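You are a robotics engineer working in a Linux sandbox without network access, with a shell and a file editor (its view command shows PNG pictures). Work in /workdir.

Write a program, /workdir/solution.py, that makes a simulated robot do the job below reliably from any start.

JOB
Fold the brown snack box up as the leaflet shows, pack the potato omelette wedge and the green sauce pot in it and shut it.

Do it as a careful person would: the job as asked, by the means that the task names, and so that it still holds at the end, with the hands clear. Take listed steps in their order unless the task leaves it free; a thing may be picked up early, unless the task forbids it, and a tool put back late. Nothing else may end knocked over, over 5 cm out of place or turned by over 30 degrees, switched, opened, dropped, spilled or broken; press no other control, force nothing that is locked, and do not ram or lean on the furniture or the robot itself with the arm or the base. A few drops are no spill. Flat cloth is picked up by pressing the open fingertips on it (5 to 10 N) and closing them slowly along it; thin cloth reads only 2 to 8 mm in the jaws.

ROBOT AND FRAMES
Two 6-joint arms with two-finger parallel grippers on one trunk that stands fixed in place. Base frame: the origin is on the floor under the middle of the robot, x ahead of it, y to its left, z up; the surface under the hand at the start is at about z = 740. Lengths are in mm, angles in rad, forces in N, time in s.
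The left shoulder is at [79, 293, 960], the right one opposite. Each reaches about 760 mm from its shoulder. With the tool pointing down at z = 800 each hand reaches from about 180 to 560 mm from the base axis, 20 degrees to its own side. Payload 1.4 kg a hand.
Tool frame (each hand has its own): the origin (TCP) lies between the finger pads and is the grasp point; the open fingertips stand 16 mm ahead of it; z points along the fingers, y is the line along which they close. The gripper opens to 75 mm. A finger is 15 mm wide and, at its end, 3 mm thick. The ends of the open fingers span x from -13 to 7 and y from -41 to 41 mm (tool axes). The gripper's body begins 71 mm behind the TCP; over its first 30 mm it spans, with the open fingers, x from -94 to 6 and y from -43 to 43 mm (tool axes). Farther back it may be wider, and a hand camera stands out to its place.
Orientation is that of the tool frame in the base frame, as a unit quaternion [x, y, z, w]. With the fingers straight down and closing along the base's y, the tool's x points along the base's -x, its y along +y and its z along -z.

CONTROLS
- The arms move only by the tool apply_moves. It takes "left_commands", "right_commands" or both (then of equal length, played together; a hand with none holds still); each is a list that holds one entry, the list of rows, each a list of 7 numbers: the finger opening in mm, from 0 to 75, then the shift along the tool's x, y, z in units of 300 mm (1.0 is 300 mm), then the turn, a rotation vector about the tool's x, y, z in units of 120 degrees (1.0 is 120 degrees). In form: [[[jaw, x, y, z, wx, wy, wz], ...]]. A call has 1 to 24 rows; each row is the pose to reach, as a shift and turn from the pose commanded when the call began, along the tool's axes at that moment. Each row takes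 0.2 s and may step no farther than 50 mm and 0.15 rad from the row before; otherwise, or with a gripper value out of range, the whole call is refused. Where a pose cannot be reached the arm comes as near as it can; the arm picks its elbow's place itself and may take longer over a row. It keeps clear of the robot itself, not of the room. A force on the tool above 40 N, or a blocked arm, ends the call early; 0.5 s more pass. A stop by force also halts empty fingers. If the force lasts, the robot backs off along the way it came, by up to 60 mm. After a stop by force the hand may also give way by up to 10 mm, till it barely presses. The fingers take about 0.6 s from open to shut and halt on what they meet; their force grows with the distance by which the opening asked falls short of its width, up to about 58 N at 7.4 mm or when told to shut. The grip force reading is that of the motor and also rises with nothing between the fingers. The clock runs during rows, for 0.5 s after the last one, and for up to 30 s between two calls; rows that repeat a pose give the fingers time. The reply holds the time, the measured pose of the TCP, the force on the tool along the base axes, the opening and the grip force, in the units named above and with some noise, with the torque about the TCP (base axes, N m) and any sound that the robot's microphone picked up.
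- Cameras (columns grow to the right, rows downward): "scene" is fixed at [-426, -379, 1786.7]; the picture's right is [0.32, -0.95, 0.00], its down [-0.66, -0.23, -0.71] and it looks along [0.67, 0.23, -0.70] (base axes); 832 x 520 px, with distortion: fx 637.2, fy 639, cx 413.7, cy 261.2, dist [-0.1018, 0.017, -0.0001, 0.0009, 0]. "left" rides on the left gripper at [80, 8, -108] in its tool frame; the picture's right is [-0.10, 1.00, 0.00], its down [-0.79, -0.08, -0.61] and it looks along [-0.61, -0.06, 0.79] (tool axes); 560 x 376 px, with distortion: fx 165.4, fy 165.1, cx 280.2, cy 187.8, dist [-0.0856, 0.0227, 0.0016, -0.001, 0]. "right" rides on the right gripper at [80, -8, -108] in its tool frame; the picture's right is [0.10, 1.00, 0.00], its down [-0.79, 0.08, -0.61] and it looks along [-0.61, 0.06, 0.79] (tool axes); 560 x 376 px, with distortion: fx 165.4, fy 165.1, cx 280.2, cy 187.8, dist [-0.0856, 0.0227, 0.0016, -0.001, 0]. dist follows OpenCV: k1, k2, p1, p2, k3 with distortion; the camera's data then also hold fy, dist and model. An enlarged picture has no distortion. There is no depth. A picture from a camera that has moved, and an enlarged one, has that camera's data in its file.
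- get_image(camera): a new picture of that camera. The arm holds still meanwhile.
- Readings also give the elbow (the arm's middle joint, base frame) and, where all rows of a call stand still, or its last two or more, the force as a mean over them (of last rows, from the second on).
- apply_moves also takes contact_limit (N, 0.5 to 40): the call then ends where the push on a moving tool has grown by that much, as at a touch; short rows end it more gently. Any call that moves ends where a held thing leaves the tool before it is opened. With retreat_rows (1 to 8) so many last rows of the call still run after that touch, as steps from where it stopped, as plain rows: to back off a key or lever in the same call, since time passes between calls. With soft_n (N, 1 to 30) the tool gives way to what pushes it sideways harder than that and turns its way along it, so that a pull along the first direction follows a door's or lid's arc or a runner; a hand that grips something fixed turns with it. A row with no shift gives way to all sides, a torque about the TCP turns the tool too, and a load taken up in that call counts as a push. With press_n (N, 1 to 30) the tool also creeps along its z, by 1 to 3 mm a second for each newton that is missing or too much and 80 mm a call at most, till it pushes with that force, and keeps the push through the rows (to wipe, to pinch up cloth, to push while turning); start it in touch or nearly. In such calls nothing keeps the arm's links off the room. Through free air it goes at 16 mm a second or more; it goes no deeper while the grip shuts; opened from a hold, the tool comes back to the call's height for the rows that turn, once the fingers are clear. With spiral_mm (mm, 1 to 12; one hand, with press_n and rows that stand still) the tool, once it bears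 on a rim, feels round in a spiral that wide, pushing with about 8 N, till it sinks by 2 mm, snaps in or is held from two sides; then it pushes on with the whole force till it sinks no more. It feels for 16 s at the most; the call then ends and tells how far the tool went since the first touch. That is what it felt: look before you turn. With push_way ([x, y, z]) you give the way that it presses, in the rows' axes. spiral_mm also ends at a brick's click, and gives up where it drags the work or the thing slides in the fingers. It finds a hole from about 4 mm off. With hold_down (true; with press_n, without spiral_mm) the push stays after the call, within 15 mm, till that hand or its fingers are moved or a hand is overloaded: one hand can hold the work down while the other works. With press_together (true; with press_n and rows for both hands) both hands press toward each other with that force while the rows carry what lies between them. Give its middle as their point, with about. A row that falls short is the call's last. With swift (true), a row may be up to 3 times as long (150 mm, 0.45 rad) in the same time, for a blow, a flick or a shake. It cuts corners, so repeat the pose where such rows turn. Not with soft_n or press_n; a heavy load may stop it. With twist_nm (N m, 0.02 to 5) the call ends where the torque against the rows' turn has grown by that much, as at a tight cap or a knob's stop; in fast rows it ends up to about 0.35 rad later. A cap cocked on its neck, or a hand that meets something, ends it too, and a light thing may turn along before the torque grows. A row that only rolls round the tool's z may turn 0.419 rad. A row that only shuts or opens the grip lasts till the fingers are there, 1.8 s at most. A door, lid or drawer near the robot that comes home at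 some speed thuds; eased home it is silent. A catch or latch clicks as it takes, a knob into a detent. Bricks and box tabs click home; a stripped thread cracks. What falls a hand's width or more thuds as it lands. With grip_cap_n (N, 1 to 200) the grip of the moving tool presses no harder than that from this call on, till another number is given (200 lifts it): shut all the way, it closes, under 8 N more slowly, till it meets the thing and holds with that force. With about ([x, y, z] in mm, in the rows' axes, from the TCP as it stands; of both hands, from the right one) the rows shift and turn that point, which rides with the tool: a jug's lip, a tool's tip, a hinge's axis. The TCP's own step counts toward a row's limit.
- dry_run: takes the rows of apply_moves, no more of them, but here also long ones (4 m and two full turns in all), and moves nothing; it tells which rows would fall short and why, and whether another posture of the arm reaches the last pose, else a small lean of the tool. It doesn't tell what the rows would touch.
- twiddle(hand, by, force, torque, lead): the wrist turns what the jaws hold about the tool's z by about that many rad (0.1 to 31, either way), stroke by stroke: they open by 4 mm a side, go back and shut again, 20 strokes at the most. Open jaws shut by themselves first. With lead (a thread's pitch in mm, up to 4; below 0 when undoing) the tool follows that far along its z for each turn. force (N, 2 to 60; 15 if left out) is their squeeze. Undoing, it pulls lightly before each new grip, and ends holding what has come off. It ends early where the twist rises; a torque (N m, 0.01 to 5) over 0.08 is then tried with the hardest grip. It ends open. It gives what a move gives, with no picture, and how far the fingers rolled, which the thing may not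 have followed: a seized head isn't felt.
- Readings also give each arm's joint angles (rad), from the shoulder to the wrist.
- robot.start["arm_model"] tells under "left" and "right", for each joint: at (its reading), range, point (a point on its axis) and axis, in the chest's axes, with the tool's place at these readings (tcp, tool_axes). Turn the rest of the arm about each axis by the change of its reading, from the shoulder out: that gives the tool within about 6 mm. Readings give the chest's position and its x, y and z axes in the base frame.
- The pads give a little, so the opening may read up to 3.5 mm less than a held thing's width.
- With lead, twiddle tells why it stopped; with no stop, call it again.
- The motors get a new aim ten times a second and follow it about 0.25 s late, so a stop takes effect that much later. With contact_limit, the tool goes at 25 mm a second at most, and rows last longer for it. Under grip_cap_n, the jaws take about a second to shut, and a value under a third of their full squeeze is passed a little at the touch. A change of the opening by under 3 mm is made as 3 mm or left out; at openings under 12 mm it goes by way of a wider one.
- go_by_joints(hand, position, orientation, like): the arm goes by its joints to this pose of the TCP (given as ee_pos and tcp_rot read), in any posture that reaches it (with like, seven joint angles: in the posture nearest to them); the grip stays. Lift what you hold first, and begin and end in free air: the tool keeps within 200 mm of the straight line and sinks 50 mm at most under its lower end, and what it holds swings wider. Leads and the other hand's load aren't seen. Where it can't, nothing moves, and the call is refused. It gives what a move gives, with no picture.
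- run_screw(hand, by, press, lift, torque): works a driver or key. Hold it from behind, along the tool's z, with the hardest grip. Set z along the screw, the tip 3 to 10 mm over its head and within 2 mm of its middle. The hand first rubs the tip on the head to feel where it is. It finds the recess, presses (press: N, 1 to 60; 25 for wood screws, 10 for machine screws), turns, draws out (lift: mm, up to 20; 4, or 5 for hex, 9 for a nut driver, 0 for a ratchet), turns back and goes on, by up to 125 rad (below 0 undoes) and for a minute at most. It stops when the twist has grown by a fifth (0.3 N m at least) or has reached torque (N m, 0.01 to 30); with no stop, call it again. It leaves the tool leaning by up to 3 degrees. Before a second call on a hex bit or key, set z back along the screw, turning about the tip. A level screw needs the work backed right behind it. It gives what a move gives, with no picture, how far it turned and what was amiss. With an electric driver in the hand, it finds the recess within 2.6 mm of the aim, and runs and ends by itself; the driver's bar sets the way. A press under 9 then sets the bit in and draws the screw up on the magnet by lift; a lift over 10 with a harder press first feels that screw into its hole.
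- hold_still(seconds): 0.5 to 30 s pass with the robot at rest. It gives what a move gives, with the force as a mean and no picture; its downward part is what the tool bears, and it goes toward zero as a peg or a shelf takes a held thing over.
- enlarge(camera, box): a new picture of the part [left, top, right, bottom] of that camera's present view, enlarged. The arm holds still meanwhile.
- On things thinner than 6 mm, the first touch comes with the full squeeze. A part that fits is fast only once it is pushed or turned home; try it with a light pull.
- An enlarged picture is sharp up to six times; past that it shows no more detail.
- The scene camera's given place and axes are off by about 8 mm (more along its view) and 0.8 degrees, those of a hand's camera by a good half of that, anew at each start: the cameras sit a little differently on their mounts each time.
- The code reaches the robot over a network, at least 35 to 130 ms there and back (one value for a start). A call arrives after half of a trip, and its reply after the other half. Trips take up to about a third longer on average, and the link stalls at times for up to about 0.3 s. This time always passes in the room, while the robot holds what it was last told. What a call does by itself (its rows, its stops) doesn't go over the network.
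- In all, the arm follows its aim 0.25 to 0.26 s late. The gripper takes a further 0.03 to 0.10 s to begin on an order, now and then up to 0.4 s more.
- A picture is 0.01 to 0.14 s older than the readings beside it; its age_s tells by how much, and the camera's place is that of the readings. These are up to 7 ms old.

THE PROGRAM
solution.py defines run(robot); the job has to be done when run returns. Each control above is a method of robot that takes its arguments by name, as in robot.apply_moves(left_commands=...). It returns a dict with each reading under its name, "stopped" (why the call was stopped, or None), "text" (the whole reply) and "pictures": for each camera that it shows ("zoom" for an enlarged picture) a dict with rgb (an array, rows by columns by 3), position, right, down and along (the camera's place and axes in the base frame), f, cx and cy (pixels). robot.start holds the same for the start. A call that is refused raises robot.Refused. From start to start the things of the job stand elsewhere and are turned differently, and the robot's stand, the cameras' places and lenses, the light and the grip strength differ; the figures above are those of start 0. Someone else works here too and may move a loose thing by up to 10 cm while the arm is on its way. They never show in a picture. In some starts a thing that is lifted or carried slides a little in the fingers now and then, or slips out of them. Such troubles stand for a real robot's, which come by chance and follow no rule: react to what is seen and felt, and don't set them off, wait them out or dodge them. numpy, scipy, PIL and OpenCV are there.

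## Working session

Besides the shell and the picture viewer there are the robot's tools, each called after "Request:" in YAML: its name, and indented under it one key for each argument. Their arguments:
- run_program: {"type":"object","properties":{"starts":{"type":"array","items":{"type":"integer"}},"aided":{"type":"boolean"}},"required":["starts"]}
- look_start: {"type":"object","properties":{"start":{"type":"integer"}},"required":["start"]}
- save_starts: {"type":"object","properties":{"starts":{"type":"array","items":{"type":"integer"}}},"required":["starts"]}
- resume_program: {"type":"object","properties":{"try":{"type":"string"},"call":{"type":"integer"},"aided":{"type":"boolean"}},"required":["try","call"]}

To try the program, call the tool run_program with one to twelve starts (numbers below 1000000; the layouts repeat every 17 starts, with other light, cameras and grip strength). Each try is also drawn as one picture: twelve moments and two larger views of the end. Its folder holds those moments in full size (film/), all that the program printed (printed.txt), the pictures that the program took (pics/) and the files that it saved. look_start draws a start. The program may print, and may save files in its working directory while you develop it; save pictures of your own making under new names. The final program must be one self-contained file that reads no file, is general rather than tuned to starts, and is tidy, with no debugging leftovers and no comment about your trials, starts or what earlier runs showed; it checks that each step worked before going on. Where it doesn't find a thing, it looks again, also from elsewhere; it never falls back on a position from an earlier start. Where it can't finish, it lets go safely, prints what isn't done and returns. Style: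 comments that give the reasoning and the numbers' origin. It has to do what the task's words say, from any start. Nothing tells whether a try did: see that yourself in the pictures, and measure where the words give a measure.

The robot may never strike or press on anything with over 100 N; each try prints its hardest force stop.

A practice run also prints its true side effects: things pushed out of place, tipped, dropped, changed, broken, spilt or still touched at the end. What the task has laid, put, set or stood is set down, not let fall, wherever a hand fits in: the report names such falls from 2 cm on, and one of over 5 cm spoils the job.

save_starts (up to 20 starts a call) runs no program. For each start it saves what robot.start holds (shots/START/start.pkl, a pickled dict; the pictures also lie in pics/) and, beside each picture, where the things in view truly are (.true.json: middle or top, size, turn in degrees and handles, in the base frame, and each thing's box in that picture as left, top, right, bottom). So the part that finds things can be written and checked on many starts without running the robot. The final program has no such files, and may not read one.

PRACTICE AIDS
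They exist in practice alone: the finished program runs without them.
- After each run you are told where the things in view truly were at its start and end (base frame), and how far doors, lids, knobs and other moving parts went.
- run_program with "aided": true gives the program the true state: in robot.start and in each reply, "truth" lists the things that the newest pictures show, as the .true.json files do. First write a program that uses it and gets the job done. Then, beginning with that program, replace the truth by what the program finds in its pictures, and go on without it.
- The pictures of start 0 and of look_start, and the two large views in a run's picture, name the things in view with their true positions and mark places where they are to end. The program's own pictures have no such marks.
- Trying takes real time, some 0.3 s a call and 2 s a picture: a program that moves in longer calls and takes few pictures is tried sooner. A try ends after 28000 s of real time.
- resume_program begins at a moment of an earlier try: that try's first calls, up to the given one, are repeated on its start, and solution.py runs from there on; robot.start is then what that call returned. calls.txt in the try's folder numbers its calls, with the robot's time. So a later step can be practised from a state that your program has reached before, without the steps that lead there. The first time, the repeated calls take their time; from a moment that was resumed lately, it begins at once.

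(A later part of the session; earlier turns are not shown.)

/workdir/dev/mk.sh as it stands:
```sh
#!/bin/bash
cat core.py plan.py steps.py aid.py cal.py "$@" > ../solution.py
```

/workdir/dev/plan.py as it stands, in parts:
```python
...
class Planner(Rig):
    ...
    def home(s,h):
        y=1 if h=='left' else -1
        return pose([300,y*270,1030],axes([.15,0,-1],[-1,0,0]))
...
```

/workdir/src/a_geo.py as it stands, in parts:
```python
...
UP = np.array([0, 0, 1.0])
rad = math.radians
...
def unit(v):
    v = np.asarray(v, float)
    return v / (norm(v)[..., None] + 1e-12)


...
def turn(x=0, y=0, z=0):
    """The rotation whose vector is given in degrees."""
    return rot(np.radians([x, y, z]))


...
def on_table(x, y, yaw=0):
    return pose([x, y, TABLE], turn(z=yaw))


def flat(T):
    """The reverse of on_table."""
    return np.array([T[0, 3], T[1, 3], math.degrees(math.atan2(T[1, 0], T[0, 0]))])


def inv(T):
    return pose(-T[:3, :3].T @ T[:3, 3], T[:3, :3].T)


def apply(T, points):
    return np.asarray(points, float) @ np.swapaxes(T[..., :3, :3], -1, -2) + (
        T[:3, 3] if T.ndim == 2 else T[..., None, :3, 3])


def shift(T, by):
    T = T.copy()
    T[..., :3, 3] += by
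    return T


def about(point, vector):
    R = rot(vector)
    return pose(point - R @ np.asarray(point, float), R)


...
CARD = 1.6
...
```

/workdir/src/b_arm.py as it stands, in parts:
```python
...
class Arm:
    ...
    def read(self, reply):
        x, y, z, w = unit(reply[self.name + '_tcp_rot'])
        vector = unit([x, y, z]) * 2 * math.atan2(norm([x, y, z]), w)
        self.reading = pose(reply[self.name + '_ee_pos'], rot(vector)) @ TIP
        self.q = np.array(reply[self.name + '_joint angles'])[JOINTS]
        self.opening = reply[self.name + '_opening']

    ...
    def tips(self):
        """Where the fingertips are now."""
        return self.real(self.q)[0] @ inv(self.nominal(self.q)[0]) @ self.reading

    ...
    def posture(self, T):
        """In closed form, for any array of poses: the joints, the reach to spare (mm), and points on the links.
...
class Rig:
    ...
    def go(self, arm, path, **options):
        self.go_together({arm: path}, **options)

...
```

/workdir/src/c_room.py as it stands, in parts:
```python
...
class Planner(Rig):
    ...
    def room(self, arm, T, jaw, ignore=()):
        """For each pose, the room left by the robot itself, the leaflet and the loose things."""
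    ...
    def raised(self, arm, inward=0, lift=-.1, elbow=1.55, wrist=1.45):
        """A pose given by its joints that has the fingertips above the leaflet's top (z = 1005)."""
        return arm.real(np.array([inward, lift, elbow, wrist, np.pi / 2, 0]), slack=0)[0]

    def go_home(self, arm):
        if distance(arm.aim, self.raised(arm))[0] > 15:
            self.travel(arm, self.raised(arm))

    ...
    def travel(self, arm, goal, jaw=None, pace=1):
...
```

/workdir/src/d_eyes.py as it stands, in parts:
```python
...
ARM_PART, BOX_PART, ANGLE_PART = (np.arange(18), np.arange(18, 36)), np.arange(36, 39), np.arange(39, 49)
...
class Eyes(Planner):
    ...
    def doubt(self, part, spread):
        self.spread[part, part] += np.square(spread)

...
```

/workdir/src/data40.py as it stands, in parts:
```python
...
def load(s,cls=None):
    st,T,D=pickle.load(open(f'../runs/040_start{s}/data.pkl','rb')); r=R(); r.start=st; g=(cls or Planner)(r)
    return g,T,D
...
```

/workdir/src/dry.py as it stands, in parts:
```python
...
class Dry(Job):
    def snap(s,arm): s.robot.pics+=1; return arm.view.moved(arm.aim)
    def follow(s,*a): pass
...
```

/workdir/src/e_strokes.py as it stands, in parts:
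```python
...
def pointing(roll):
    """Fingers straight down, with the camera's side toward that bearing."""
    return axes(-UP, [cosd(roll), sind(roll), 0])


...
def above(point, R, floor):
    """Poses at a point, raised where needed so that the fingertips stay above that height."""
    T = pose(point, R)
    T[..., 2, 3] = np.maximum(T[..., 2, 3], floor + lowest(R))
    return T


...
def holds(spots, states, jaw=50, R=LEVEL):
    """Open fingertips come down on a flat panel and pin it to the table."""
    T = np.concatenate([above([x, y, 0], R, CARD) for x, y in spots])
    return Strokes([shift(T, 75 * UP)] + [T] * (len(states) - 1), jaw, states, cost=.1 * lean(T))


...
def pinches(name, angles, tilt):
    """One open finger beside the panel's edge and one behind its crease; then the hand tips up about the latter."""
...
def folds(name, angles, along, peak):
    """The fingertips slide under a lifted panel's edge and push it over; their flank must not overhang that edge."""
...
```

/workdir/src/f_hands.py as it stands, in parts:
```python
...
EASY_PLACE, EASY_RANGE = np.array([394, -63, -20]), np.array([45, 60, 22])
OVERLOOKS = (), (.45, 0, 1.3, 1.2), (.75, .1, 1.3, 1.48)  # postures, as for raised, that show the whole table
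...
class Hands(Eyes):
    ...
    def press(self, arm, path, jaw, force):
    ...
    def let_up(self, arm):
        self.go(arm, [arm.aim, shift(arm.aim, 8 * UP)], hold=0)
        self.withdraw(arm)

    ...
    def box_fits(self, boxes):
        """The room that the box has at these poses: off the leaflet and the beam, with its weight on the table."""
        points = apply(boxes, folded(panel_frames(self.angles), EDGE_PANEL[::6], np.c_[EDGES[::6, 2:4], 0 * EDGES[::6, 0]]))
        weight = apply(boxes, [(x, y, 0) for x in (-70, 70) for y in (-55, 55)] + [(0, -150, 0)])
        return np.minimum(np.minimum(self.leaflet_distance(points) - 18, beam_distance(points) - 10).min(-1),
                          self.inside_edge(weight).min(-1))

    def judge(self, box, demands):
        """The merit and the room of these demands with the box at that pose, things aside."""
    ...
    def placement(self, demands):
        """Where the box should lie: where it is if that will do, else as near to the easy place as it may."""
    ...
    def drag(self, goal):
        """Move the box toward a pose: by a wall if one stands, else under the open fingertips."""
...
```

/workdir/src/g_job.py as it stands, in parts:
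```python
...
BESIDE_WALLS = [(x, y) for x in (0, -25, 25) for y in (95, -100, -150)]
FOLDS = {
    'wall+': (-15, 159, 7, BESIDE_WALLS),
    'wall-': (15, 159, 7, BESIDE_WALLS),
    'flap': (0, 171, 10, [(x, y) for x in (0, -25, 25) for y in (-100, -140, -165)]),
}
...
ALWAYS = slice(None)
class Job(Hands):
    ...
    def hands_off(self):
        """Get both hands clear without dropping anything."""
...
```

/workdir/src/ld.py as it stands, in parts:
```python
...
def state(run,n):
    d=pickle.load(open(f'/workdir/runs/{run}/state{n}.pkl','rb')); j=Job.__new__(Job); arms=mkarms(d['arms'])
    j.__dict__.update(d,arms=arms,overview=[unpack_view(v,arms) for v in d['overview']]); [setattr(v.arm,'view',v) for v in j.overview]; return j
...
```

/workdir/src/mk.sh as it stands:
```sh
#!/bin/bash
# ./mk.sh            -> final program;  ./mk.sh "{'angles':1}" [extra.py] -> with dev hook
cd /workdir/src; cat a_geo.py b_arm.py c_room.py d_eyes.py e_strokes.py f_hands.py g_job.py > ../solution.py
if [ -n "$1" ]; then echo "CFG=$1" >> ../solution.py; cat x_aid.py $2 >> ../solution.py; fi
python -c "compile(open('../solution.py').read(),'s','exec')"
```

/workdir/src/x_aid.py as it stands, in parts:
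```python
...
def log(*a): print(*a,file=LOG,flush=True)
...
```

```bash
cd /workdir
grep '^==' runs/056_start17/log.txt | cut -c1-40 | tail -14 | tr '\n' ';'; echo; n=$(grep '^==.*pack wedge' runs/056_start17/log.txt | head -1 | cut -d' ' -f2); ./lg 056_start17 $n $((n+100)) 150 | grep -v ' pot \| see ' | head -40; echo; n=$(grep '^==.*fold flap' runs/056_start25/log.txt | head -1 | cut -d' ' -f2); ./lg 056_start25 $((n-24)) $((n+12)) 170
```

```text
== 296 t695 fold flap | wall+=91 wall-=9;== 314 t742 raise_lid | wall+=92 wall-=9;== 359 t841 pack pot | wall+=92 wall-=90;== 379 t870 pack pot | wall+=93 wall-=90;== 395 t903 pack wedge | wall+=93 wall-=;== 417 t939 pack wedge | wall+=93 wall-=;== 439 t979 pack wedge | wall+=93 wall-=;== 461 t1018 pack wedge | wall+=93 wall-;== 510 t1084 pack wedge | wall+=93 wall-;== 531 t1114 pack wedge | wall+=93 wall-;== 552 t1144 pack wedge | wall+=93 wall-;== 573 t1173 pack wedge | wall+=93 wall-;== 573 t1173 pack wedge | wall+=93 wall-;== 573 t1173 pack wedge | wall+=93 wall-;
== 395 t903 pack wedge | wall+=93 wall-=90 ear+=90 ear-=90 front=94 top=88 inner=92 back=61 lid=12 flap=106
 397 wedge 0.88 [681.5 21 -153 ] (array([696., 27., 752]), -152)
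 398 rake l [212 165 23] err [-3 2 -2] jaw 0 | [425 -60 -19]
 399 rake l [115 173 73] err [-1 1 -2] jaw 0 | [425 -60 -19]
 400 wedge 0.84 [685.3 17.3 -159 ] (array([701., 23., 752]), -158)
 RECOVER
 401 let_go l [115 173 73] err [-1 1 -2] jaw 0 | [425 -60 -19]
 402 withdraw l [116 172 151] err [-0 0 -4] jaw 0 | [425 -60 -19]
 417 wedge 0.60 [680 20 -162] (array([701., 23., 752]), -158)
== 417 t939 pack wedge | wall+=93 wall-=90 ear+=90 ear-=90 front=94 top=87 inner=92 back=61 lid=12 flap=106
 419 wedge 0.88 [686 18.5 -159 ] (array([701., 23., 752]), -158)
 420 rake l [213 161 22] err [-5 -1 -3] jaw 0 | [425 -60 -19]
 421 rake l [118 172 72] err [-1 1 -3] jaw 0 | [425 -60 -19]
 422 wedge 0.81 [679.4 -2.9 156 ] (array([697., -6., 752]), 154)
 RECOVER
 423 let_go l [118 172 72] err [-1 1 -3] jaw 0 | [425 -60 -19]
 424 withdraw l [120 172 152] err [2 1 -3] jaw 0 | [425 -60 -19]
 439 wedge 0.61 [676 0 150] (array([697., -6., 752]), 154)
== 439 t979 pack wedge | wall+=93 wall-=90 ear+=90 ear-=90 front=94 top=87 inner=92 back=61 lid=12 flap=106
 441 wedge 0.86 [682 -4.5 153 ] (array([697., -6., 752]), 154)
 442 rake l [216 142 22] err [-4 0 -3] jaw 0 | [425 -60 -19]
 443 rake l [121 155 73] err [0 2 -2] jaw 0 | [425 -60 -19]
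 444 wedge 0.61 [661 8.4 165 ] (array([652., 12., 778]), 69)
 RECOVER
 445 let_go l [121 155 73] err [0 2 -2] jaw 0 | [425 -60 -19]
 446 withdraw l [120 155 152] err [-1 2 -3] jaw 0 | [425 -60 -19]
 461 wedge 0.30 None (array([652., 12., 778]), 69)
== 461 t1018 pack wedge | wall+=93 wall-=90 ear+=90 ear-=91 front=94 top=87 inner=92 back=61 lid=12 flap=106
 461 wedge 0.30 None (array([652., 12., 778]), 69)
 489 wedge 0.29 None (array([652., 12., 778]), 69)
 489 wedge 0.40 [656 -4 150] (array([652., 12., 778]), 69)
 491 wedge 0.65 [659 6.5 153 ] (array([652., 12., 778]), 69)
 492 take_up l [205 144 39] err [-3 0 -3] jaw 65 | [425 -60 -19]
 493 wedge 0.45 [731 -20.5 141 ] (array([652., 12., 778]), 69)
 RECOVER
 494 let_go l [207 143 40] err [-1 0 -2] jaw 74 | [425 -60 -19]
 495 withdraw l [150 154 92] err [-3 0 -7] jaw 74 | [425 -60 -19]

 304 press_ridge r [63 53 60] err [-1 -7 -7] jaw 0 | [414 -126 4]
 305 press_ridge r [63 53 60] err [-1 -9 -7] jaw 0 | top=56 [415 -126 4]
 306 press_ridge r [63 52 58] err [-1 -11 -9] jaw 0 | top=84 inner=96 [415 -126 4]
 ! 307 None heard: click, click
 307 press_ridge r [63 52 56] err [-1 -13 -11] jaw 0 | top=97 inner=84 [415 -126 5]
 308 press_ridge r [64 56 61] err [-0 -9 -6] jaw 0 | [415 -126 5]
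 309 press_ridge l [-30 59 39] err [5 -2 8] jaw 6 | [415 -126 5]
 310 press_ridge r [63 56 105] err [-1 -2 -2] jaw 0 | [415 -126 5]
 312 let_go l [-32 59 35] err [3 -2 4] jaw 40 | top=95 [415 -126 5]
 313 withdraw l [-5 60 102] err [1 1 -3] jaw 40 | [415 -126 5]
 318 see ['front'] 2 405/449 [418.7 -122.4 4.7] [415 -126 5] {'top': '88/95', 'inner': '92/84'} 
== 318 t714 lift flap | wall+=90 wall-=90 ear+=90 ear-=90 front=90 top=88 inner=92 lid=1
 plan right room 15 cpu 0 z[0 0 -1]x[-1 -0 -0]
 320 see [] 1 183/190 [419.1 -123.2 5.1] [415 -126 5] {'top': '88/95', 'inner': '92/84'} 
 321 press r [-1 -262 -1] err [-1 -1 -2] jaw 75 | [415 -126 5]
 322 lift r [-1 -263 -1] err [-1 -3 -2] jaw 66 | [416 -129 5]
 323 lift r [-1 -264 -1] err [-1 -1 -4] jaw 66 | flap=3 [416 -129 5]
 325 lift r [-1 -263 14] err [-1 -7 -6] jaw 51 | flap=37 [416 -129 5]
 326 lift r [-1 -257 72] err [-1 -1 1] jaw 58 | flap=16 [413 -124 5]
 328 see ['flap'] 1 123/127 [415.9 -120.4 5.1] [413 -124 5] {'top': '88/95', 'inner': '92/84'} 
== 328 t744 fold flap | wall+=90 wall-=90 ear+=90 ear-=90 front=90 top=88 inner=92 flap=15
 plan right room 10 cpu 0 z[-0.2 0.1 -1 ]x[0.5 0.9 -0 ] z[0.5 -0.5 -0.8]x[-0.5 0.5 -0.6]
 331 see [] 1 146/149 [415.9 -120.4 5.1] [413 -124 5] {'top': '88/95', 'inner': '92/84'} 
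 332 press l [-30 -96 -2] err [-5 4 -7] jaw 50 | [413 -124 5]
 RECOVER
 333 let_go l [-26 -100 7] err [-1 0 2] jaw 66 | [413 -124 5]
 334 withdraw l [-44 -80 76] err [0 1 -5] jaw 66 | [413 -124 5]
```

```bash
cd /workdir; ./lg 056_start23 0 135 150 | awk 'NR<=5 || NR>=20' | head -48
```

```text
== 0 t0 prepare |
 20 pot 0.64 [680 -60 0] (array([688., -61., 752]), -23)
 20 wedge 0.52 [712 76 -57] (array([724., 82., 752]), -63)
 22 see [] 1 230/231 [428.7 -128 -11.8] [437 -133 -12] 
 24 see [] 1 186/186 [429.1 -128.3 -11.9] [437 -133 -12] 
 56 see [] 1 161/161 [429 -129.8 -12 ] [437 -133 -12] 
 60 see [] 1 123/126 [429 -129.7 -11.9] [437 -133 -12] 
 62 pot 0.66 [680 -60 0] (array([688., -61., 752]), -23)
 62 wedge 0.49 [712 76 -57] (array([724., 82., 752]), -63)
== 62 t118 lift inner |
 64 see [] 1 154/164 [428.9 -129.7 -11.9] [437 -133 -12] 
 65 press r [-3 -93 -2] err [-3 0 -4] jaw 70 | [437 -133 -12]
 66 slide r [-61 -62 -2] err [-6 1 -3] jaw 71 | [388 -98 -12]
 67 slide r [-1 -93 -1] err [2 -0 -2] jaw 70 | [388 -98 -12]
 68 let_up r [-4 -94 8] err [-2 -2 -1] jaw 70 | [388 -98 -12]
 69 withdraw r [-4 -93 90] err [-1 -1 0] jaw 70 | [388 -98 -12]
 71 see [] 1 118/118 [379.5 -95.4 -12.1] [388 -98 -12] 
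 73 see [] 1 150/164 [379.3 -95 -12.1] [388 -98 -12] 
 74 press r [-3 -93 -2] err [-3 -0 -3] jaw 70 | [388 -98 -12]
 75 slide r [-8 -85 -1] err [-10 2 -3] jaw 70 | [390 -95 -15]
 76 slide r [-1 -93 -0] err [2 0 -2] jaw 70 | [390 -95 -15]
 77 let_up r [-5 -94 9] err [-1 -1 -1] jaw 70 | [390 -95 -15]
 78 withdraw r [-4 -94 92] err [-1 -1 3] jaw 70 | [390 -95 -15]
 80 see [] 1 120/120 [381.8 -92.4 -14.9] [390 -95 -15] 
 82 see [] 1 156/164 [381.8 -92.1 -14.9] [390 -95 -15] 
 83 press r [-3 -93 -2] err [-3 -0 -4] jaw 70 | [390 -95 -15]
 84 slide r [-5 -94 -2] err [-8 -4 -4] jaw 70 | [383 -102 -11]
 85 slide r [-1 -93 -1] err [2 0 -2] jaw 70 | [383 -102 -11]
 86 let_up r [-3 -94 9] err [0 -0 -0] jaw 70 | [383 -102 -11]
 87 withdraw r [-2 -94 87] err [1 -1 -2] jaw 70 | [383 -102 -11]
 89 see [] 1 115/115 [374.4 -99.4 -10.8] [383 -102 -11] 
 91 see [] 1 151/164 [374.8 -98.8 -10.8] [383 -102 -11] 
 92 press r [-3 -93 -2] err [-3 0 -4] jaw 70 | [383 -102 -11]
 94 slide r [-5 -86 -2] err [-8 -3 -3] jaw 70 | [366 -109 0]
 95 slide r [-1 -93 -0] err [2 -0 -2] jaw 70 | [366 -109 0]
 96 let_up r [-5 -96 7] err [-1 -4 -2] jaw 70 | [366 -109 0]
 97 withdraw r [-2 -92 89] err [1 1 -1] jaw 70 | [366 -109 0]
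 99 see [] 1 103/103 [357.8 -107 -0.2] [366 -109 0] 
 101 see [] 1 151/164 [358 -106.4 -0.2] [366 -109 0] 
 102 press r [-4 -93 -2] err [-4 0 -3] jaw 70 | [366 -109 0]
 104 slide r [-8 -79 -2] err [-13 -5 -4] jaw 70 | [348 -117 8]
 105 slide r [-2 -94 -0] err [2 -1 -2] jaw 70 | [348 -117 8]
 106 let_up r [-4 -94 6] err [-0 -1 -4] jaw 70 | [348 -117 8]
 107 withdraw r [-4 -93 90] err [-1 -0 0] jaw 70 | [348 -117 8]
 109 see [] 1 88/88 [339.1 -114.3 8.1] [348 -117 8] 
 RECOVER
 124 see [] 6 1255/1271 [339.5 -113 8.1] [348 -117 8] 
 124 wedge 0.57 [712 76 -57] (array([724., 82., 752]), -63)
```

View /workdir/runs/056_start23/film.png

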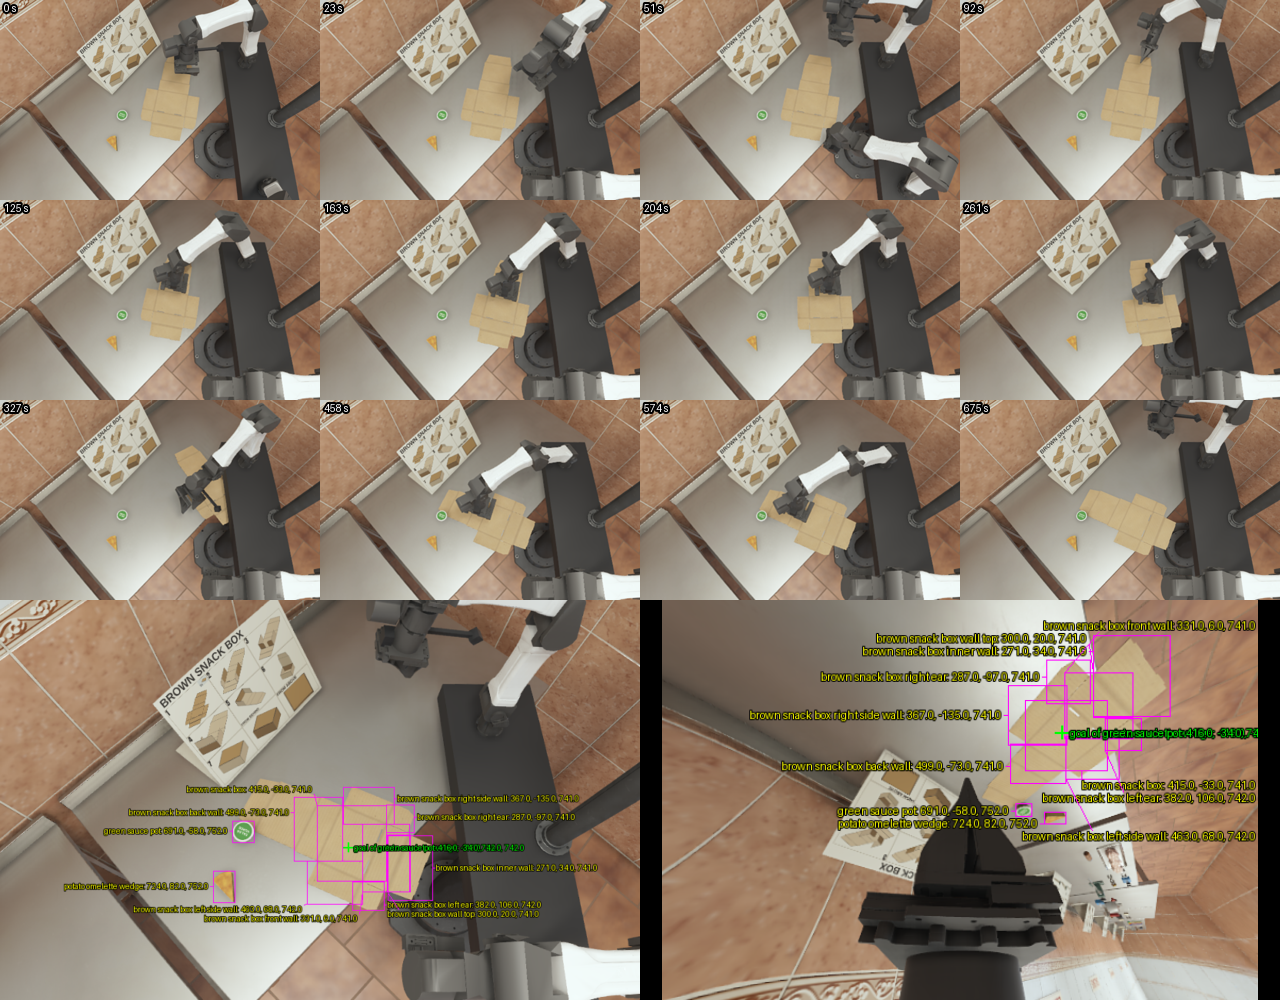

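```bash
cd /workdir/src; cat > /tmp/r.py <<'E'
exec(open('/workdir/src/ld.py').read())
j=state('056_start23',62); print(flat(j.box),j.edge,flat(j.leaflet))
D=[[(pinches('inner',j.angles,2.3),)]]
print(j.judge(j.box,D), (flat(j.box)-EASY_PLACE)/EASY_RANGE)
g=j.placement(D); print('goal',flat(g),j.judge(g,D))
for T in pinches('inner',j.angles,2.3).T[::2]:
    print(T[1,:3,3],T[1,:3,0],[ (int(a.posture(j.box@T)[1].min()),int(j.room(a,j.box@T,75,j.things).min())) for a in j.arms])
j.go_home=lambda a:None
j.slide=lambda arm,path,end: print(arm.name,path[1][:3,3],path[1][:3,0],'end',flat(end))
for b in ((429,-130,-12),(379,-95,-12),(382,-92,-15),(374,-99,-11),(358,-107,0)):
    j.box=on_table(*b); print(b,j.judge(j.box,D),end=' '); j.drag(g)
E
python /tmp/r.py; cat x_drag.py; grep -h 'slide . ' ../runs/04[4-9]*/log.txt ../runs/056_start{17,21,25,27,33}/log.txt | awk 'NR%2==1' | cut -c1-120 | head -20
```

```text
[ 429.  -129.7  -11.9] (array([ 0.7, -0.7]), np.float64(199.32667118628262)) [ 606. -340. -131.]
(np.float64(-59.031977811256645), np.float64(-11.560154942481404)) [ 0.8 -1.1  0.4]
goal [394. -93. -20.] (np.float64(6.578019308686947), np.float64(7.429430694791125))
[  0.  154.2   0.8] [-1.  0. -0.] [(-101, 72), (-27, 113)]
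[  0.  154.2   0.8] [ 1.  0. -0.] [(-135, 59), (-50, 149)]
[ 25.  154.2   0.8] [-1.  0. -0.] [(-121, 75), (-44, 117)]
[ 25.  154.2   0.8] [ 1.  0. -0.] [(-139, 63), (-58, 163)]
[-25.  154.2   0.8] [-1.  0. -0.] [(-81, 68), (-11, 128)]
[-25.  154.2   0.8] [ 1.  0. -0.] [(-130, 56), (-40, 125)]
(429, -130, -12) (np.float64(-58.35687165278458), np.float64(-11.42567164398099)) right [  0.  -93.    1.6] [-0. -1.  0.] end [394. -93. -20.]
(379, -95, -12) (np.float64(-22.428881070534135), np.float64(-4.2687014084729356)) right [  0.  -93.    1.6] [-0. -1.  0.] end [394. -93. -20.]
(382, -92, -15) (np.float64(-15.009740706702466), np.float64(-2.525180751667158)) right [  0.  -93.    1.6] [-0. -1.  0.] end [394. -93. -20.]
(374, -99, -11) (np.float64(-19.218511415322432), np.float64(-3.8283887281518787)) right [  0.  -93.    1.6] [-0. -1.  0.] end [394. -93. -20.]
(358, -107, 0) (np.float64(-16.12575638331322), np.float64(-3.0130988811380917)) right [  0.  -93.    1.6] [-0. -1.  0.] end [394. -93. -20.]
def finish(s):
    arm=s.arms[1]; s.go_home(s.arms[0]); mid=flat(s.box)[2]-5
    for spot,roll,force,jaw,R,n,lean_ in [((0,0),90,14,75,15,2,0),((0,0),90,8,75,15,2,0),((0,0),90,22,75,15,2,0),((0,-93),90,14,75,15,2,0),((0,-267),90,14,75,0,0,0),((0,-267),90,14,75,15,1,0),((0,-267),90,8,75,15,1,0),
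        ((112,0),0,14,75,0,0,0),((112,0),0,14,75,15,1,0),((112,89),45,14,55,0,0,0),((112,89),45,14,55,15,1,0),((0,-93),90,14,75,15,2,2),((0,-93),90,14,75,15,2,-2),((0,-93),90,14,75,15,2,20)]:
        opts=[above([*spot,0],pointing(r)@turn(y=lean_),CARD) for r in (roll,roll+180)]; T=max(opts,key=lambda T:min(arm.posture(s.box@T)[1],s.room(arm,(s.box@T)[None],jaw)[0]))
        try:
            s.press(arm,[shift(T,75*UP),T],jaw,force); b=s.robot.T['box']; y0=b['yaw']; sign=-1 if flat(s.box)[2]>mid else 1
            T0=arm.aim; t0=arm.tips(); g=inv(s.box)@t0; path=[]; f=.35*force; c=T0[:3,3] if n else s.box[:3,3]
            for k in np.linspace(0,1,12*max(n,1)+1):
                a=360*n*k; d=np.array([cosd(a),sind(a),0]); t=np.cross(UP,d) if n else sign*unit(np.cross(UP,T0[:3,3]-c))
                path.append((shift(about(c,rad(15*sign*k)*UP)@T0,R*(d-X_WAY)),jaw,f*t-force*UP))
            tr=[]
            for p in (path[:len(path)//4+1],path[len(path)//4+1:]):
                s.go(arm,p,step=9,twist=.04,hold=2); tr.append((np.array(s.robot.T['box']['centre'])-b['centre'])[:2]); tr.append((arm.tips()-t0)[:2,3])
            t=arm.tips()
            log('EXP',spot,roll,force,jaw,R,n,lean_,'cmd',15*sign,'hand %.1f'%(flat(t)[2]-flat(t0)[2]),'box %.1f'%((s.robot.T['box']['yaw']-y0+180)%360-180),'box/hand',*np.round(tr))
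            s.box=on_table(*flat(t@inv(g))); s.doubt(BOX_PART,[6,6,8]); s.go(arm,[(arm.aim,jaw,-.6*force*UP)],hold=0); s.let_up(arm); s.follow([s.snap(arm)]); s.travel(arm,s.box@shift(T,140*UP)); s.follow([s.snap(arm)],3)
        except Setback as e: log('EXP fail',spot,roll,e); s.hands_off()
    81 slide r [-37. -92.  -4.] err [-7. -6. -5.] jaw 70 |  [449 -159 5 t0]
    105 slide r [ -1. -95.  -3.] err [-8. -9. -5.] jaw 70 |  [443 -163 -6 t0]
    143 slide r [ 4.  6. -2.] err [-3. -2. -4.] jaw 70 |  [456 -65 -23 t0]
    102 slide l [-97.  82.  -1.] err [-2. -5. -3.] jaw 70 |  [321 -39 -36 t0]
    85 slide l [-51.  48.  -3.] err [-3. -5. -4.] jaw 70 |  [362 -31 -30 t0]
    106 slide r [-79.  29.  -2.] err [-5.  6. -3.] jaw 70 |  [406 -89 -22 t0]
    95 slide r [-20. -19.  -1.] err [-1.  5. -2.] jaw 70 |  [403 -33 -12 t0]
    117 slide r [  48. -144.   -1.] err [-6. -2. -3.] jaw 70 |  [408 -93 -6 t0]
    139 slide r [ 24. -93.  -1.] err [-6. -3. -3.] jaw 70 |  [406 -99 -6 t0]
    132 slide l [-86.  99.  -2.] err [-6.  0. -4.] jaw 70 |  [405 -32 -19 t0]
    161 slide l [ 5. 60. -2.] err [-2. -5. -4.] jaw 70 |  [400 -63 -20 t0]
```

```bash
cd /workdir/src; cat > x_drag.py <<'E'
def finish(s):
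    arm=s.arms[1]; s.go_home(s.arms[0]); home=on_table(410,-115,-12)
    for spot,force,kind,ff,lean_ in [((0,-93),15,'ccw',.33,0),((0,-93),15,'cw',.33,0),((0,-93),15,'ccw',.33,0),((0,-93),15,'cw',.33,0),((0,-93),15,'x',.33,0),((0,-93),15,'y',.33,0),((0,-93),15,'x',.33,0),((0,-93),15,'y',.33,0),
        ((0,-93),25,'y',.33,0),((0,-93),25,'y',.33,0),((0,-93),8,'y',.33,0),((0,-93),8,'y',.33,0),((0,-93),15,'y',.33,6),((0,-93),15,'y',.33,-6),((0,-267),15,'y',.33,0),((0,-267),15,'y',.33,0)]:
        T=above([*spot,0],pointing(-90)@turn(y=lean_),CARD)
        try:
            s.press(arm,[shift(T,75*UP),T],70,force); b=s.robot.T['box']; y0=b['yaw']; sign=-1 if flat(s.box)[2]>-12 else 1
            T0=arm.aim; t0=arm.tips(); g=inv(s.box)@t0; back=np.clip((home@T-T0)[:3,3]*[1,1,0],-25,25)
            k=np.linspace(0,1,25); a=4*np.pi*k; R=s.box[:3,:3]
            D={'ccw':np.c_[np.cos(a)-1,np.sin(a),0*a],'cw':np.c_[np.cos(a)-1,-np.sin(a),0*a],'x':np.c_[1.5*np.sin(a),0*a,0*a],'y':np.c_[0*a,1.5*np.sin(a),0*a]}[kind]*15@R.T+k[:,None]*back
            P=ff*force*unit(np.gradient(D,axis=0))-force*UP
            path=[(shift(about(T0[:3,3],rad(12*sign*min(1,1.3*u))*UP)@T0,d),70,p) for u,d,p in zip(k,D,P)]
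            tr=[]
            for i in range(0,24,6):
                s.go(arm,path[i+1:i+7],step=13,twist=.05,hold=0); t=arm.tips(); B=s.robot.T['box']
                now=on_table(*B['centre'][:2],B['yaw']); slip=apply(inv(now),t[:3,3])-apply(inv(on_table(*b['centre'][:2],y0)),t0[:3,3])
                tr.append('%.0f/%.0f t%.1f s%.0f,%.0f'%((flat(t)[2]-flat(t0)[2]+180)%360-180,(B['yaw']-y0+180)%360-180,np.degrees(t[2,1]),*slip[:2]))
            log('EXP',spot[1],force,kind,lean_,'cmd',12*sign,'|',' | '.join(tr))
            s.box=on_table(*flat(t@inv(g))); s.doubt(BOX_PART,[15,15,8]); arm.aim=shift(arm.aim,(arm.tips()-arm.aim)[:3,3]*[1,1,0]); s.go(arm,[(arm.aim,70,-.6*force*UP)],hold=0); s.let_up(arm)
            s.travel(arm,s.raised(arm,*OVERLOOKS[1]),75); s.follow([s.snap(arm)])
        except Setback as e: log('EXP fail',spot,e); s.hands_off()
E
./mk.sh "{'state':'/workdir/runs/056_start23/state62.pkl'}" x_drag.py
```

```text
(no output)
```

Request:
resume_program:
  try: "056_start23"
  call: 62
  aided: true

```text
start 23: the program ran to its end; ended at 468 s after 192 calls; force stops 0; side effects: none; picture: runs/057_start23/film.png
truly, at the start (base frame, mm): brown snack box middle [437.0, -133.0, 741.0], turned 168.0 degrees; potato omelette wedge middle [724.0, 82.0, 752.0], turned -63.0 degrees; brown snack box inside top [437.0, -134.0, 742.0], turned 168.0 degrees; green sauce pot middle [688.0, -61.0, 752.0], turned -23.0 degrees; brown snack box back wall middle [418.0, -224.0, 741.0], turned to -0.0 degrees (shut 90.0, open 0.0); brown snack box right side wall middle [327.0, -110.0, 741.0], turned to -0.0 degrees (shut 90.0, open 0.0); brown snack box lid middle [400.0, -311.0, 741.0], turned to -0.0 degrees (shut 90.0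, open 0.0); brown snack box lid flap middle [383.0, -395.0, 741.0], turned to 0.0 degrees (shut 90.0, open 0.0); brown snack box right ear middle [346.0, -23.0, 741.0], turned to -0.0 degrees (shut 90.0, open 0.0); brown snack box front wall middle [456.0, -41.0, 741.0], turned to -0.0 degrees (shut 90.0, open 0.0); brown snack box left side wall middle [547.0, -155.0, 741.0], turned to -0.0 degrees (shut 90.0, open 0.0); brown snack box wall top middle [463.0, -9.0, 741.0], turned to -0.0 degrees (shut 90.0, open 0.0); brown snack box left ear middle [565.0, -68.0, 741.0], turned to -0.0 degrees (shut 90.0, open 0.0); brown snack box inner wall middle [470.0, 24.0, 741.0], turned to -0.0 degrees (shut 90.0, open 0.0); leaflet middle [693.0, -408.0, 873.0], turned -129.0 degrees
truly, at the end (base frame, mm): brown snack box middle [401.0, -116.0, 741.0], turned 172.0 degrees; potato omelette wedge middle [724.0, 82.0, 752.0], turned -63.0 degrees; brown snack box inside top [401.0, -117.0, 742.0], turned 172.0 degrees; green sauce pot middle [688.0, -61.0, 752.0], turned -23.0 degrees; brown snack box back wall middle [388.0, -208.0, 741.0], turned to 0.0 degrees (shut 90.0, open 0.0); brown snack box right side wall middle [290.0, -100.0, 741.0], turned to 0.0 degrees (shut 90.0, open 0.0); brown snack box left side wall middle [512.0, -131.0, 741.0], turned to 0.0 degrees (shut 90.0, open 0.0); brown snack box front wall middle [413.0, -23.0, 741.0], turned to -0.0 degrees (shut 90.0, open 0.0); brown snack box lid middle [376.0, -297.0, 741.0], turned to -0.0 degrees (shut 90.0, open 0.0); brown snack box right ear middle [302.0, -12.0, 741.0], turned to -0.0 degrees (shut 90.0, open 0.0); brown snack box wall top middle [418.0, 10.0, 741.0], turned to 0.0 degrees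 (shut 90.0, open 0.0); brown snack box left ear middle [523.0, -42.0, 741.0], turned to 0.0 degrees (shut 90.0, open 0.0); brown snack box inner wall middle [422.0, 43.0, 741.0], turned to 0.0 degrees (shut 90.0, open 0.0); brown snack box lid flap middle [364.0, -381.0, 741.0], turned to 0.0 degrees (shut 90.0, open 0.0)
truly, parts that move: brown snack box back wall turns from 90 (shut) to 0 (open) degrees: -0 at the start, -0 to -0 on the way, 0 at the end; brown snack box right side wall turns from 90 (shut) to 0 (open) degrees: -0 at the start, -0 to -0 on the way, 0 at the end; brown snack box lid turns from 90 (shut) to 0 (open) degrees: -0 at the start, -0 to -0 on the way, -0 at the end; brown snack box lid flap turns from 90 (shut) to 0 (open) degrees: 0 at the start, 0 to 0 on the way, 0 at the end; brown snack box right ear turns from 90 (shut) to 0 (open) degrees: -0 at the start, -0 to -0 on the way, -0 at the end; brown snack box front wall turns from 90 (shut) to 0 (open) degrees: -0 at the start, -0 to -0 on the way, -0 at the end; brown snack box left side wall turns from 90 (shut) to 0 (open) degrees: -0 at the start, -0 to -0 on the way, 0 at the end; brown snack box wall top turns from 90 (shut) to 0 (open) degrees: -0 at the start, -0 to -0 on the way, 0 at the end
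t468 n254
```

```bash
cd /workdir; grep EXP runs/057*/log.txt; grep '^==' runs/056_start33/log.txt | cut -c1-150 | sed 's/| true.*//' | head -17
```

```text
EXP -93 15 ccw 0 cmd -12 | -3/6 t1.0 s2,-5 | -9/0 t0.2 s-0,-8 | -11/12 t1.2 s-0,-16 | -13/10 t0.3 s-3,-19
EXP -93 15 cw 0 cmd -12 | -4/3 t0.0 s-3,-7 | -8/-1 t0.7 s-2,-2 | -11/3 t-0.1 s-3,-12 | -13/2 t-0.1 s-3,-7
EXP -93 15 ccw 0 cmd -12 | -4/2 t0.7 s0,-4 | -8/-4 t0.2 s-1,-5 | -12/3 t0.5 s0,-9 | -12/2 t0.1 s-1,-12
EXP -93 15 cw 0 cmd -12 | -3/5 t0.0 s-1,-7 | -8/0 t0.7 s1,-1 | -12/6 t0.2 s-1,-14 | -12/6 t0.0 s-3,-10
EXP -93 15 x 0 cmd -12 | -4/0 t2.1 s3,-2 | -7/-2 t-0.2 s-4,-2 | -11/-1 t2.0 s4,-6 | -12/0 t-0.1 s-5,-7
EXP -93 15 y 0 cmd -12 | -4/-2 t0.6 s2,3 | -8/-6 t0.2 s-0,-1 | -11/-9 t0.6 s1,4 | -12/-11 t0.2 s1,-0
EXP -93 15 x 0 cmd -12 | -4/0 t1.9 s2,-2 | -8/1 t-0.2 s-5,-4 | -11/3 t1.9 s1,-10 | -12/4 t-0.1 s-5,-10
EXP -93 15 y 0 cmd -12 | -3/2 t0.8 s1,-2 | -8/4 t0.2 s-0,-10 | -11/1 t0.6 s2,-6 | -12/-4 t0.2 s-0,-8
EXP -93 25 y 0 cmd -12 | -4/0 t1.4 s3,1 | -9/0 t0.2 s-0,-10 | -12/-2 t0.9 s4,-3 | -13/-3 t0.3 s-0,-11
EXP -93 25 y 0 cmd -12 | -3/0 t1.2 s1,-1 | -8/-3 t0.1 s-3,-10 | -11/-5 t0.9 s2,-2 | -13/-4 t0.3 s-2,-12
EXP -93 8 y 0 cmd -12 | -4/-1 t0.3 s-0,-1 | -8/-2 t0.0 s-1,-5 | -11/-3 t0.4 s2,-3 | -12/-3 t0.0 s-0,-6
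EXP -93 8 y 0 cmd 12 | 4/1 t0.6 s2,4 | 8/2 t-0.0 s0,2 | 12/9 t1.1 s2,2 | 12/8 t0.0 s0,-0
EXP -93 15 y 6 cmd -12 | -4/10 t0.7 s1,-9 | -9/14 t0.2 s-3,-20 | -11/14 t0.3 s1,-16 | -13/14 t0.1 s-2,-22
EXP -93 15 y -6 cmd -12 | -4/8 t0.8 s-0,-6 | -8/3 t0.5 s-3,-9 | -11/0 t0.4 s-2,-5 | -12/-7 t0.4 s-2,-5
EXP -267 15 y 0 cmd -12 | -3/-1 t0.8 s2,4 | -8/-3 t0.6 s4,-3 | -11/-4 t0.3 s4,1 | -12/-4 t0.6 s6,-5
EXP -267 15 y 0 cmd -12 | -3/-1 t0.4 s2,4 | -7/-3 t0.4 s1,-2 | -11/-4 t0.4 s4,2 | -12/-5 t0.6 s4,-3
== 0 t0 prepare |  
== 60 t111 lift inner |  
== 87 t154 lift inner |  
== 114 t196 lift inner |  
== 147 t269 lift inner | inner=1 
== 157 t296 lift wall+ | inner=16 
== 178 t348 lift wall+ | inner=16 
== 189 t382 lift wall+ | wall+=5 inner=17 
== 199 t412 fold wall+ | wall+=17 inner=16 
== 220 t470 lift wall- | wall+=92 ear+=-14 inner=17 
== 231 t501 fold wall- | wall+=92 wall-=11 ear+=-14 inner=17 
== 256 t561 fold_ear ear+ | wall+=92 wall-=93 ear+=-13 ear-=-17 inner=16 
== 278 t620 fold_ear ear- | wall+=89 wall-=93 ear+=109 ear-=-17 inner=16 
== 298 t672 fold_front | wall+=89 wall-=89 ear+=95 ear-=97 top=1 inner=17 
== 355 t786 fold_front | wall+=90 wall-=89 ear+=89 ear-=90 front=52 top=54 inner=52 
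== 427 t932 fold_front | wall+=90 wall-=90 ear+=90 ear-=90 front=76 top=54 inner=60 
== 474 t1050 fold_front | wall+=90 wall-=90 ear+=90 ear-=90 front=96 top=54 inner=32 
```

```bash
cd /workdir/src
python - <<'E'
exec(open('/workdir/src/ld.py').read())
L=pickle.load(open('lay40.pkl','rb')); print(sorted(L),list(L[0]))
for k,s in ((4,21),(6,23),(8,25),(10,27),(16,33)):
    n=[int(l.split()[1]) for l in open(f'/workdir/runs/056_start{s}/log.txt') if l.startswith('==')][1]
    j=state(f'056_start{s}',n); L[k]={key:getattr(j,key) for key in L[0]}
pickle.dump(L,open('lay40.pkl','wb'))
import os; print(sorted(os.listdir('../shots'),key=int))
j=state('056_start23',62); j.things={}
A=j.angles; w=lambda n:[(folds(n,{**A,n:14},FOLDS[n][0],159),(holds(BESIDE_WALLS,[A]+[{**A,n:k} for k in (90,159)]),ALWAYS))]
D={'in':[(pinches('inner',A,2.3),)],'l+':[(pinches('wall+',A,2.3),)],'f+':w('wall+'),'l-':[(pinches('wall-',A,2.3),)],'f-':w('wall-')}
B={**A,'wall+':93,'wall-':93,'ear+':-15,'ear-':-15}; S=pinches('inner',B,2.3); print('inner with walls up',S.room.round(),S.T[:,1,0,3])
for k in sorted(L):
    j.__dict__.update(L[k]); b=flat(j.box); out=[]
    P=np.array([on_table(x,y,b[2]) for x in range(300,520,30) for y in range(-240,90,30)]); P=P[j.box_fits(P)>-5]
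    for n,d in D.items():
        r=np.array([j.judge(T,[d])[1] for T in P]); out.append(f'{n} {j.judge(j.box,[d])[1]:.0f} ({(r>=4).sum()})')
    print(k,b.round(),len(P),*out,flush=True)
E
```

```text
[0, 1, 2, 3, 5, 7, 9, 11, 12, 13, 14, 15] ['box', 'things', 'leaflet', 'edge']
['0', '1', '2', '3', '4', '5', '6', '7', '8', '9', '10', '11', '12', '13', '14', '15', '16']
inner with walls up [ 8. 10.  8. 10.] [ 25.  25. -25. -25.]
0 [400. -16. -41.] 54 in 3 (30) l+ 15 (31) f+ 18 (42) l- -12 (24) f- -6 (22)
1 [ 303. -105.  -69.] 44 in 13 (11) l+ 15 (35) f+ 24 (38) l- -1 (22) f- -12 (26)
2 [ 467. -155.    8.] 33 in 12 (10) l+ -20 (2) f+ -5 (0) l- -47 (0) f- -40 (0)
3 [342. -60. -61.] 61 in -6 (22) l+ 15 (47) f+ 24 (54) l- 15 (36) f- 5 (37)
4 [ 395. -249.  -48.] 76 in 13 (33) l+ 3 (51) f+ -10 (68) l- 15 (45) f- 18 (39)
5 [ 437. -143.  -75.] 48 in -47 (16) l+ 15 (41) f+ 15 (48) l- 15 (21) f- 24 (25)
6 [ 429. -130.  -12.] 59 in -12 (24) l+ 10 (34) f+ 20 (39) l- 15 (34) f- 6 (20)
7 [ 391. -200.  -18.] 64 in 13 (33) l+ 15 (30) f+ 18 (45) l- -4 (38) f- -14 (40)
8 [ 434. -108.   -3.] 55 in -13 (26) l+ 15 (20) f+ 7 (19) l- -38 (18) f- -31 (22)
9 [ 355. -132.  -10.] 30 in 13 (27) l+ 15 (23) f+ 14 (28) l- 8 (11) f- -63 (2)
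10 [ 412. -144.  -29.] 75 in 12 (44) l+ 15 (44) f+ 17 (70) l- 15 (44) f- 5 (36)
11 [ 346. -170.  -29.] 50 in 13 (31) l+ 15 (28) f+ 17 (48) l- 15 (21) f- -49 (22)
12 [ 258. -148.  -79.] 26 in 13 (8) l+ 11 (21) f+ 16 (22) l- -13 (17) f- 2 (16)
13 [331. -86. -44.] 65 in 13 (29) l+ 15 (44) f+ 17 (56) l- -11 (35) f- -12 (32)
14 [ 398. -208.  -35.] 43 in 12 (42) l+ 15 (40) f+ 22 (41) l- 15 (32) f- 17 (8)
15 [386. -56. -26.] 57 in 13 (42) l+ 13 (36) f+ 18 (51) l- 15 (33) f- 1 (24)
16 [448. -51. -15.] 47 in -38 (37) l+ -34 (28) f+ 20 (40) l- 15 (24) f- 24 (15)
```

```bash
cd /workdir; ./lg 056_start33 60 156 140 | grep -v 'let_up\|withdraw\|let_go\| pot \| wedge ' | head -44; echo; ./lg 056_start33 298 356 170 | grep -v ' pot \| wedge ' 
```

```text
== 60 t111 lift inner |
 63 take_up l [34 231 39] err [-1 1 -0] jaw 65 | [454 -51 -15]
 65 take_up l [32 233 6] err [-1 -0 1] jaw 65 | [454 -51 -15]
 66 take_up l [30 233 4] err [-2 0 -2] jaw 49 | [454 -51 -15]
 67 take_up l [30 234 3] err [-3 1 -3] jaw 38 | [454 -51 -15]
 ! 68 stopped in row 4 (left hand): the held thing left the tool; the commanded pose is now the measured one
 RECOVER
 87 see [] 6 1370/1396 [447.7 -51.5 -15.5] [454 -51 -15] 
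== 87 t154 lift inner |
 90 take_up l [34 228 38] err [-1 1 -1] jaw 64 | [454 -51 -15]
 92 take_up l [36 231 7] err [0 2 1] jaw 64 | [454 -51 -15]
 93 take_up l [34 231 3] err [-2 2 -2] jaw 49 | [454 -51 -15]
 94 take_up l [34 231 3] err [-2 2 -2] jaw 40 | [454 -51 -15]
 ! 95 stopped in row 3 (left hand): the held thing left the tool; the commanded pose is now the measured one
 RECOVER
 114 see [] 6 1372/1393 [448.2 -51.4 -15.5] [454 -51 -15] 
== 114 t196 lift inner |
 117 take_up l [40 231 39] err [-1 2 -0] jaw 65 | [454 -51 -15]
 119 take_up l [42 231 7] err [-0 2 1] jaw 65 | [454 -51 -15]
 120 take_up l [42 230 6] err [-1 1 0] jaw 49 | [454 -51 -15]
 121 take_up l [42 230 5] err [-0 1 -0] jaw 41 | [454 -51 -15]
 122 take_up l [39 230 49] err [-3 1 -6] jaw 41 | [454 -51 -15]
 124 see [] 1 138/187 [448.3 -51.8 -15.4] [454 -51 -15] 
 125 set_down l [-11 303 24] err [-2 1 -2] jaw 41 | [454 -51 -15]
 126 set_down l [-11 301 5] err [-2 -1 1] jaw 40 | [454 -51 -15]
 127 release_load l [-9 301 5] err [-1 -1 1] jaw 50 | [454 -51 -15]
 128 release_load l [-10 303 101] err [-1 1 -3] jaw 50 | [454 -51 -15]
 130 see [] 1 164/173 [448.6 -51.1 -15.3] [454 -51 -15] 
 131 press l [-34 90 -3] err [-4 -3 -4] jaw 70 | [454 -51 -15]
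 132 slide l [-86 99 -2] err [-6 0 -4] jaw 70 | [405 -32 -19]
 133 slide l [-31 90 -1] err [3 -0 -2] jaw 70 | [404 -32 -19]
 137 see [] 1 197/198 [398 -31.4 -18.8] [404 -31 -19] 
 plan left room 13 cpu 2 z[0 -0 -1]x[-1 0 -0]
 139 see [] 1 221/225 [399 -31.4 -18.9] [404 -31 -19] 
 140 press l [-27 155 -3] err [-2 1 -4] jaw 74 | [404 -31 -19]
 141 lift l [-27 155 -3] err [-2 1 -4] jaw 72 | [404 -31 -19]
 142 lift l [-27 153 -3] err [-2 -2 -6] jaw 72 | [404 -31 -19]
 144 lift l [-26 139 11] err [-1 -7 -14] jaw 44 | [405 -32 -19]
 145 lift l [-27 145 74] err [-2 -1 -1] jaw 51 | [405 -33 -19]
 147 see ['inner'] 1 237/243 [399.2 -32.1 -18.9] [405 -33 -19] 
== 147 t269 lift inner | inner=1
 plan left room 13 cpu 0 z[0 -0 -1]x[-1 0 -0]
 149 see [] 1 219/225 [398.9 -32.8 -18.9] [405 -33 -19] 
 150 press l [-26 158 -3] err [-1 4 -4] jaw 75 | [405 -33 -19]

 298 see ['wall-', 'ear-'] 2 395/407 [383.5 -59.3 -31.5] [389 -59 -31] 
== 298 t672 fold_front | wall+=89 wall-=89 ear+=95 ear-=97 top=1 inner=17
 301 see [] 1 143/149 [383.1 -58.8 -31.4] [389 -59 -31] 
 302 grip_wall r [78 -38 32] err [-4 -3 -5] jaw 1 | wall+=89 [385 -57 -31]
 303 tow r [96 -17 38] err [-2 -1 1] jaw 1 | wall+=87 [399 -60 -20 t2]
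 304 let_go r [79 -37 38] err [-1 1 1] jaw 30 | [400 -60 -19]
 305 withdraw r [90 -67 109] err [-1 -1 -3] jaw 30 | [400 -60 -19]
 306 see [] 1 149/156 [393.3 -60.1 -19.5] [400 -60 -19] 
 plan left room 15 cpu 6 z[0 -0.7 -0.7]x[-1 0 -0] z[-0.3 0.6 -0.8]x[0.4 -0.7 -0.6] z[-0.3 0.5 -0.8]x[0 -0.9 -0.5]
 308 see [] 1 113/127 [393.6 -61.2 -19.5] [400 -60 -19] 
 309 press r [-3 -52 1] err [-3 -7 -4] jaw 50 | [400 -60 -19]
 311 see [] 1 191/203 [395.1 -59.8 -19.3] [400 -60 -19] 
 312 fold_front l [-37 178 1] err [-2 1 -2] jaw 0 | [400 -60 -19]
 313 fold_front l [-37 124 80] err [-2 -1 -0] jaw 50 | front=49 top=9 inner=31 [400 -60 -19]
 314 fold_front l [-35 58 83] err [-0 -5 2] jaw 50 | front=90 top=14 inner=47 [400 -60 -19]
 315 fold_front l [-31 58 38] err [4 -9 7] jaw 27 | wall-=89 ear-=90 top=13 wall+=89 inner=140 ear+=90 [400 -60 -19]
 316 fold_front l [-31 56 38] err [4 -4 7] jaw 13 | top=29 inner=134 [400 -60 -19]
 317 fold_front l [-31 58 38] err [4 -1 7] jaw 6 | top=52 inner=127 [400 -60 -19]
 318 let_up r [-4 -50 8] err [-3 -3 -5] jaw 50 | top=53 [400 -60 -19]
 319 withdraw r [9 -76 89] err [0 -1 2] jaw 50 | inner=126 [400 -60 -19]
 321 see [] 1 103/106 [392.9 -60.7 -19.1] [400 -60 -19] 
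 322 press_ridge r [63 59 69] err [-1 1 2] jaw 0 | [400 -60 -19]
 323 press_ridge l [-28 60 38] err [5 -1 7] jaw 6 | [400 -60 -19]
 324 press_ridge r [62 58 65] err [-2 -0 -2] jaw 0 | top=54 inner=125 [400 -60 -19]
 325 press_ridge r [63 56 63] err [-1 0 -4] jaw 0 | [400 -61 -19]
 326 press_ridge r [62 55 61] err [-2 -1 -6] jaw 0 | [400 -61 -19]
 327 press_ridge r [63 50 58] err [-1 -6 -9] jaw 0 | top=55 [400 -61 -19]
 ! 328 stopped in row 3 (right hand): the force on the tool passed its limit at 40 N (the readings are from after the stop); the commanded pose is now the measured one
 RECOVER
 329 let_go l [-27 59 39] err [-3 -0 -1] jaw 75 | front=88 top=39 inner=110 [406 -56 -20]
 330 withdraw l [-51 59 114] err [-3 0 -2] jaw 75 | [406 -56 -20]
 331 let_go r [58 37 31] err [3 1 -0] jaw 0 | front=87 inner=101 [409 -49 -19]
 332 withdraw r [40 15 106] err [4 2 1] jaw 0 | front=52 top=31 inner=76 ear+=89 [408 -46 -18]
 350 see [] 6 929/1409 [402.8 -47.2 -18.4] [408 -46 -18] {'front': '90/52', 'top': '53/31', 'inner': '126/76'} 
 350 see ['front', 'inner'] 6 1369/1403 [403.1 -46.3 -18.4] [408 -46 -18] {'top': '54/31', 'inner': '56/76'} 
 355 see ['front', 'inner'] 2 198/307 [401.9 -46 -18.4] [408 -46 -18] {'top': '54/31', 'inner': '52/76'} 
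== 355 t786 fold_front | wall+=90 wall-=89 ear+=89 ear-=90 front=52 top=54 inner=52
```

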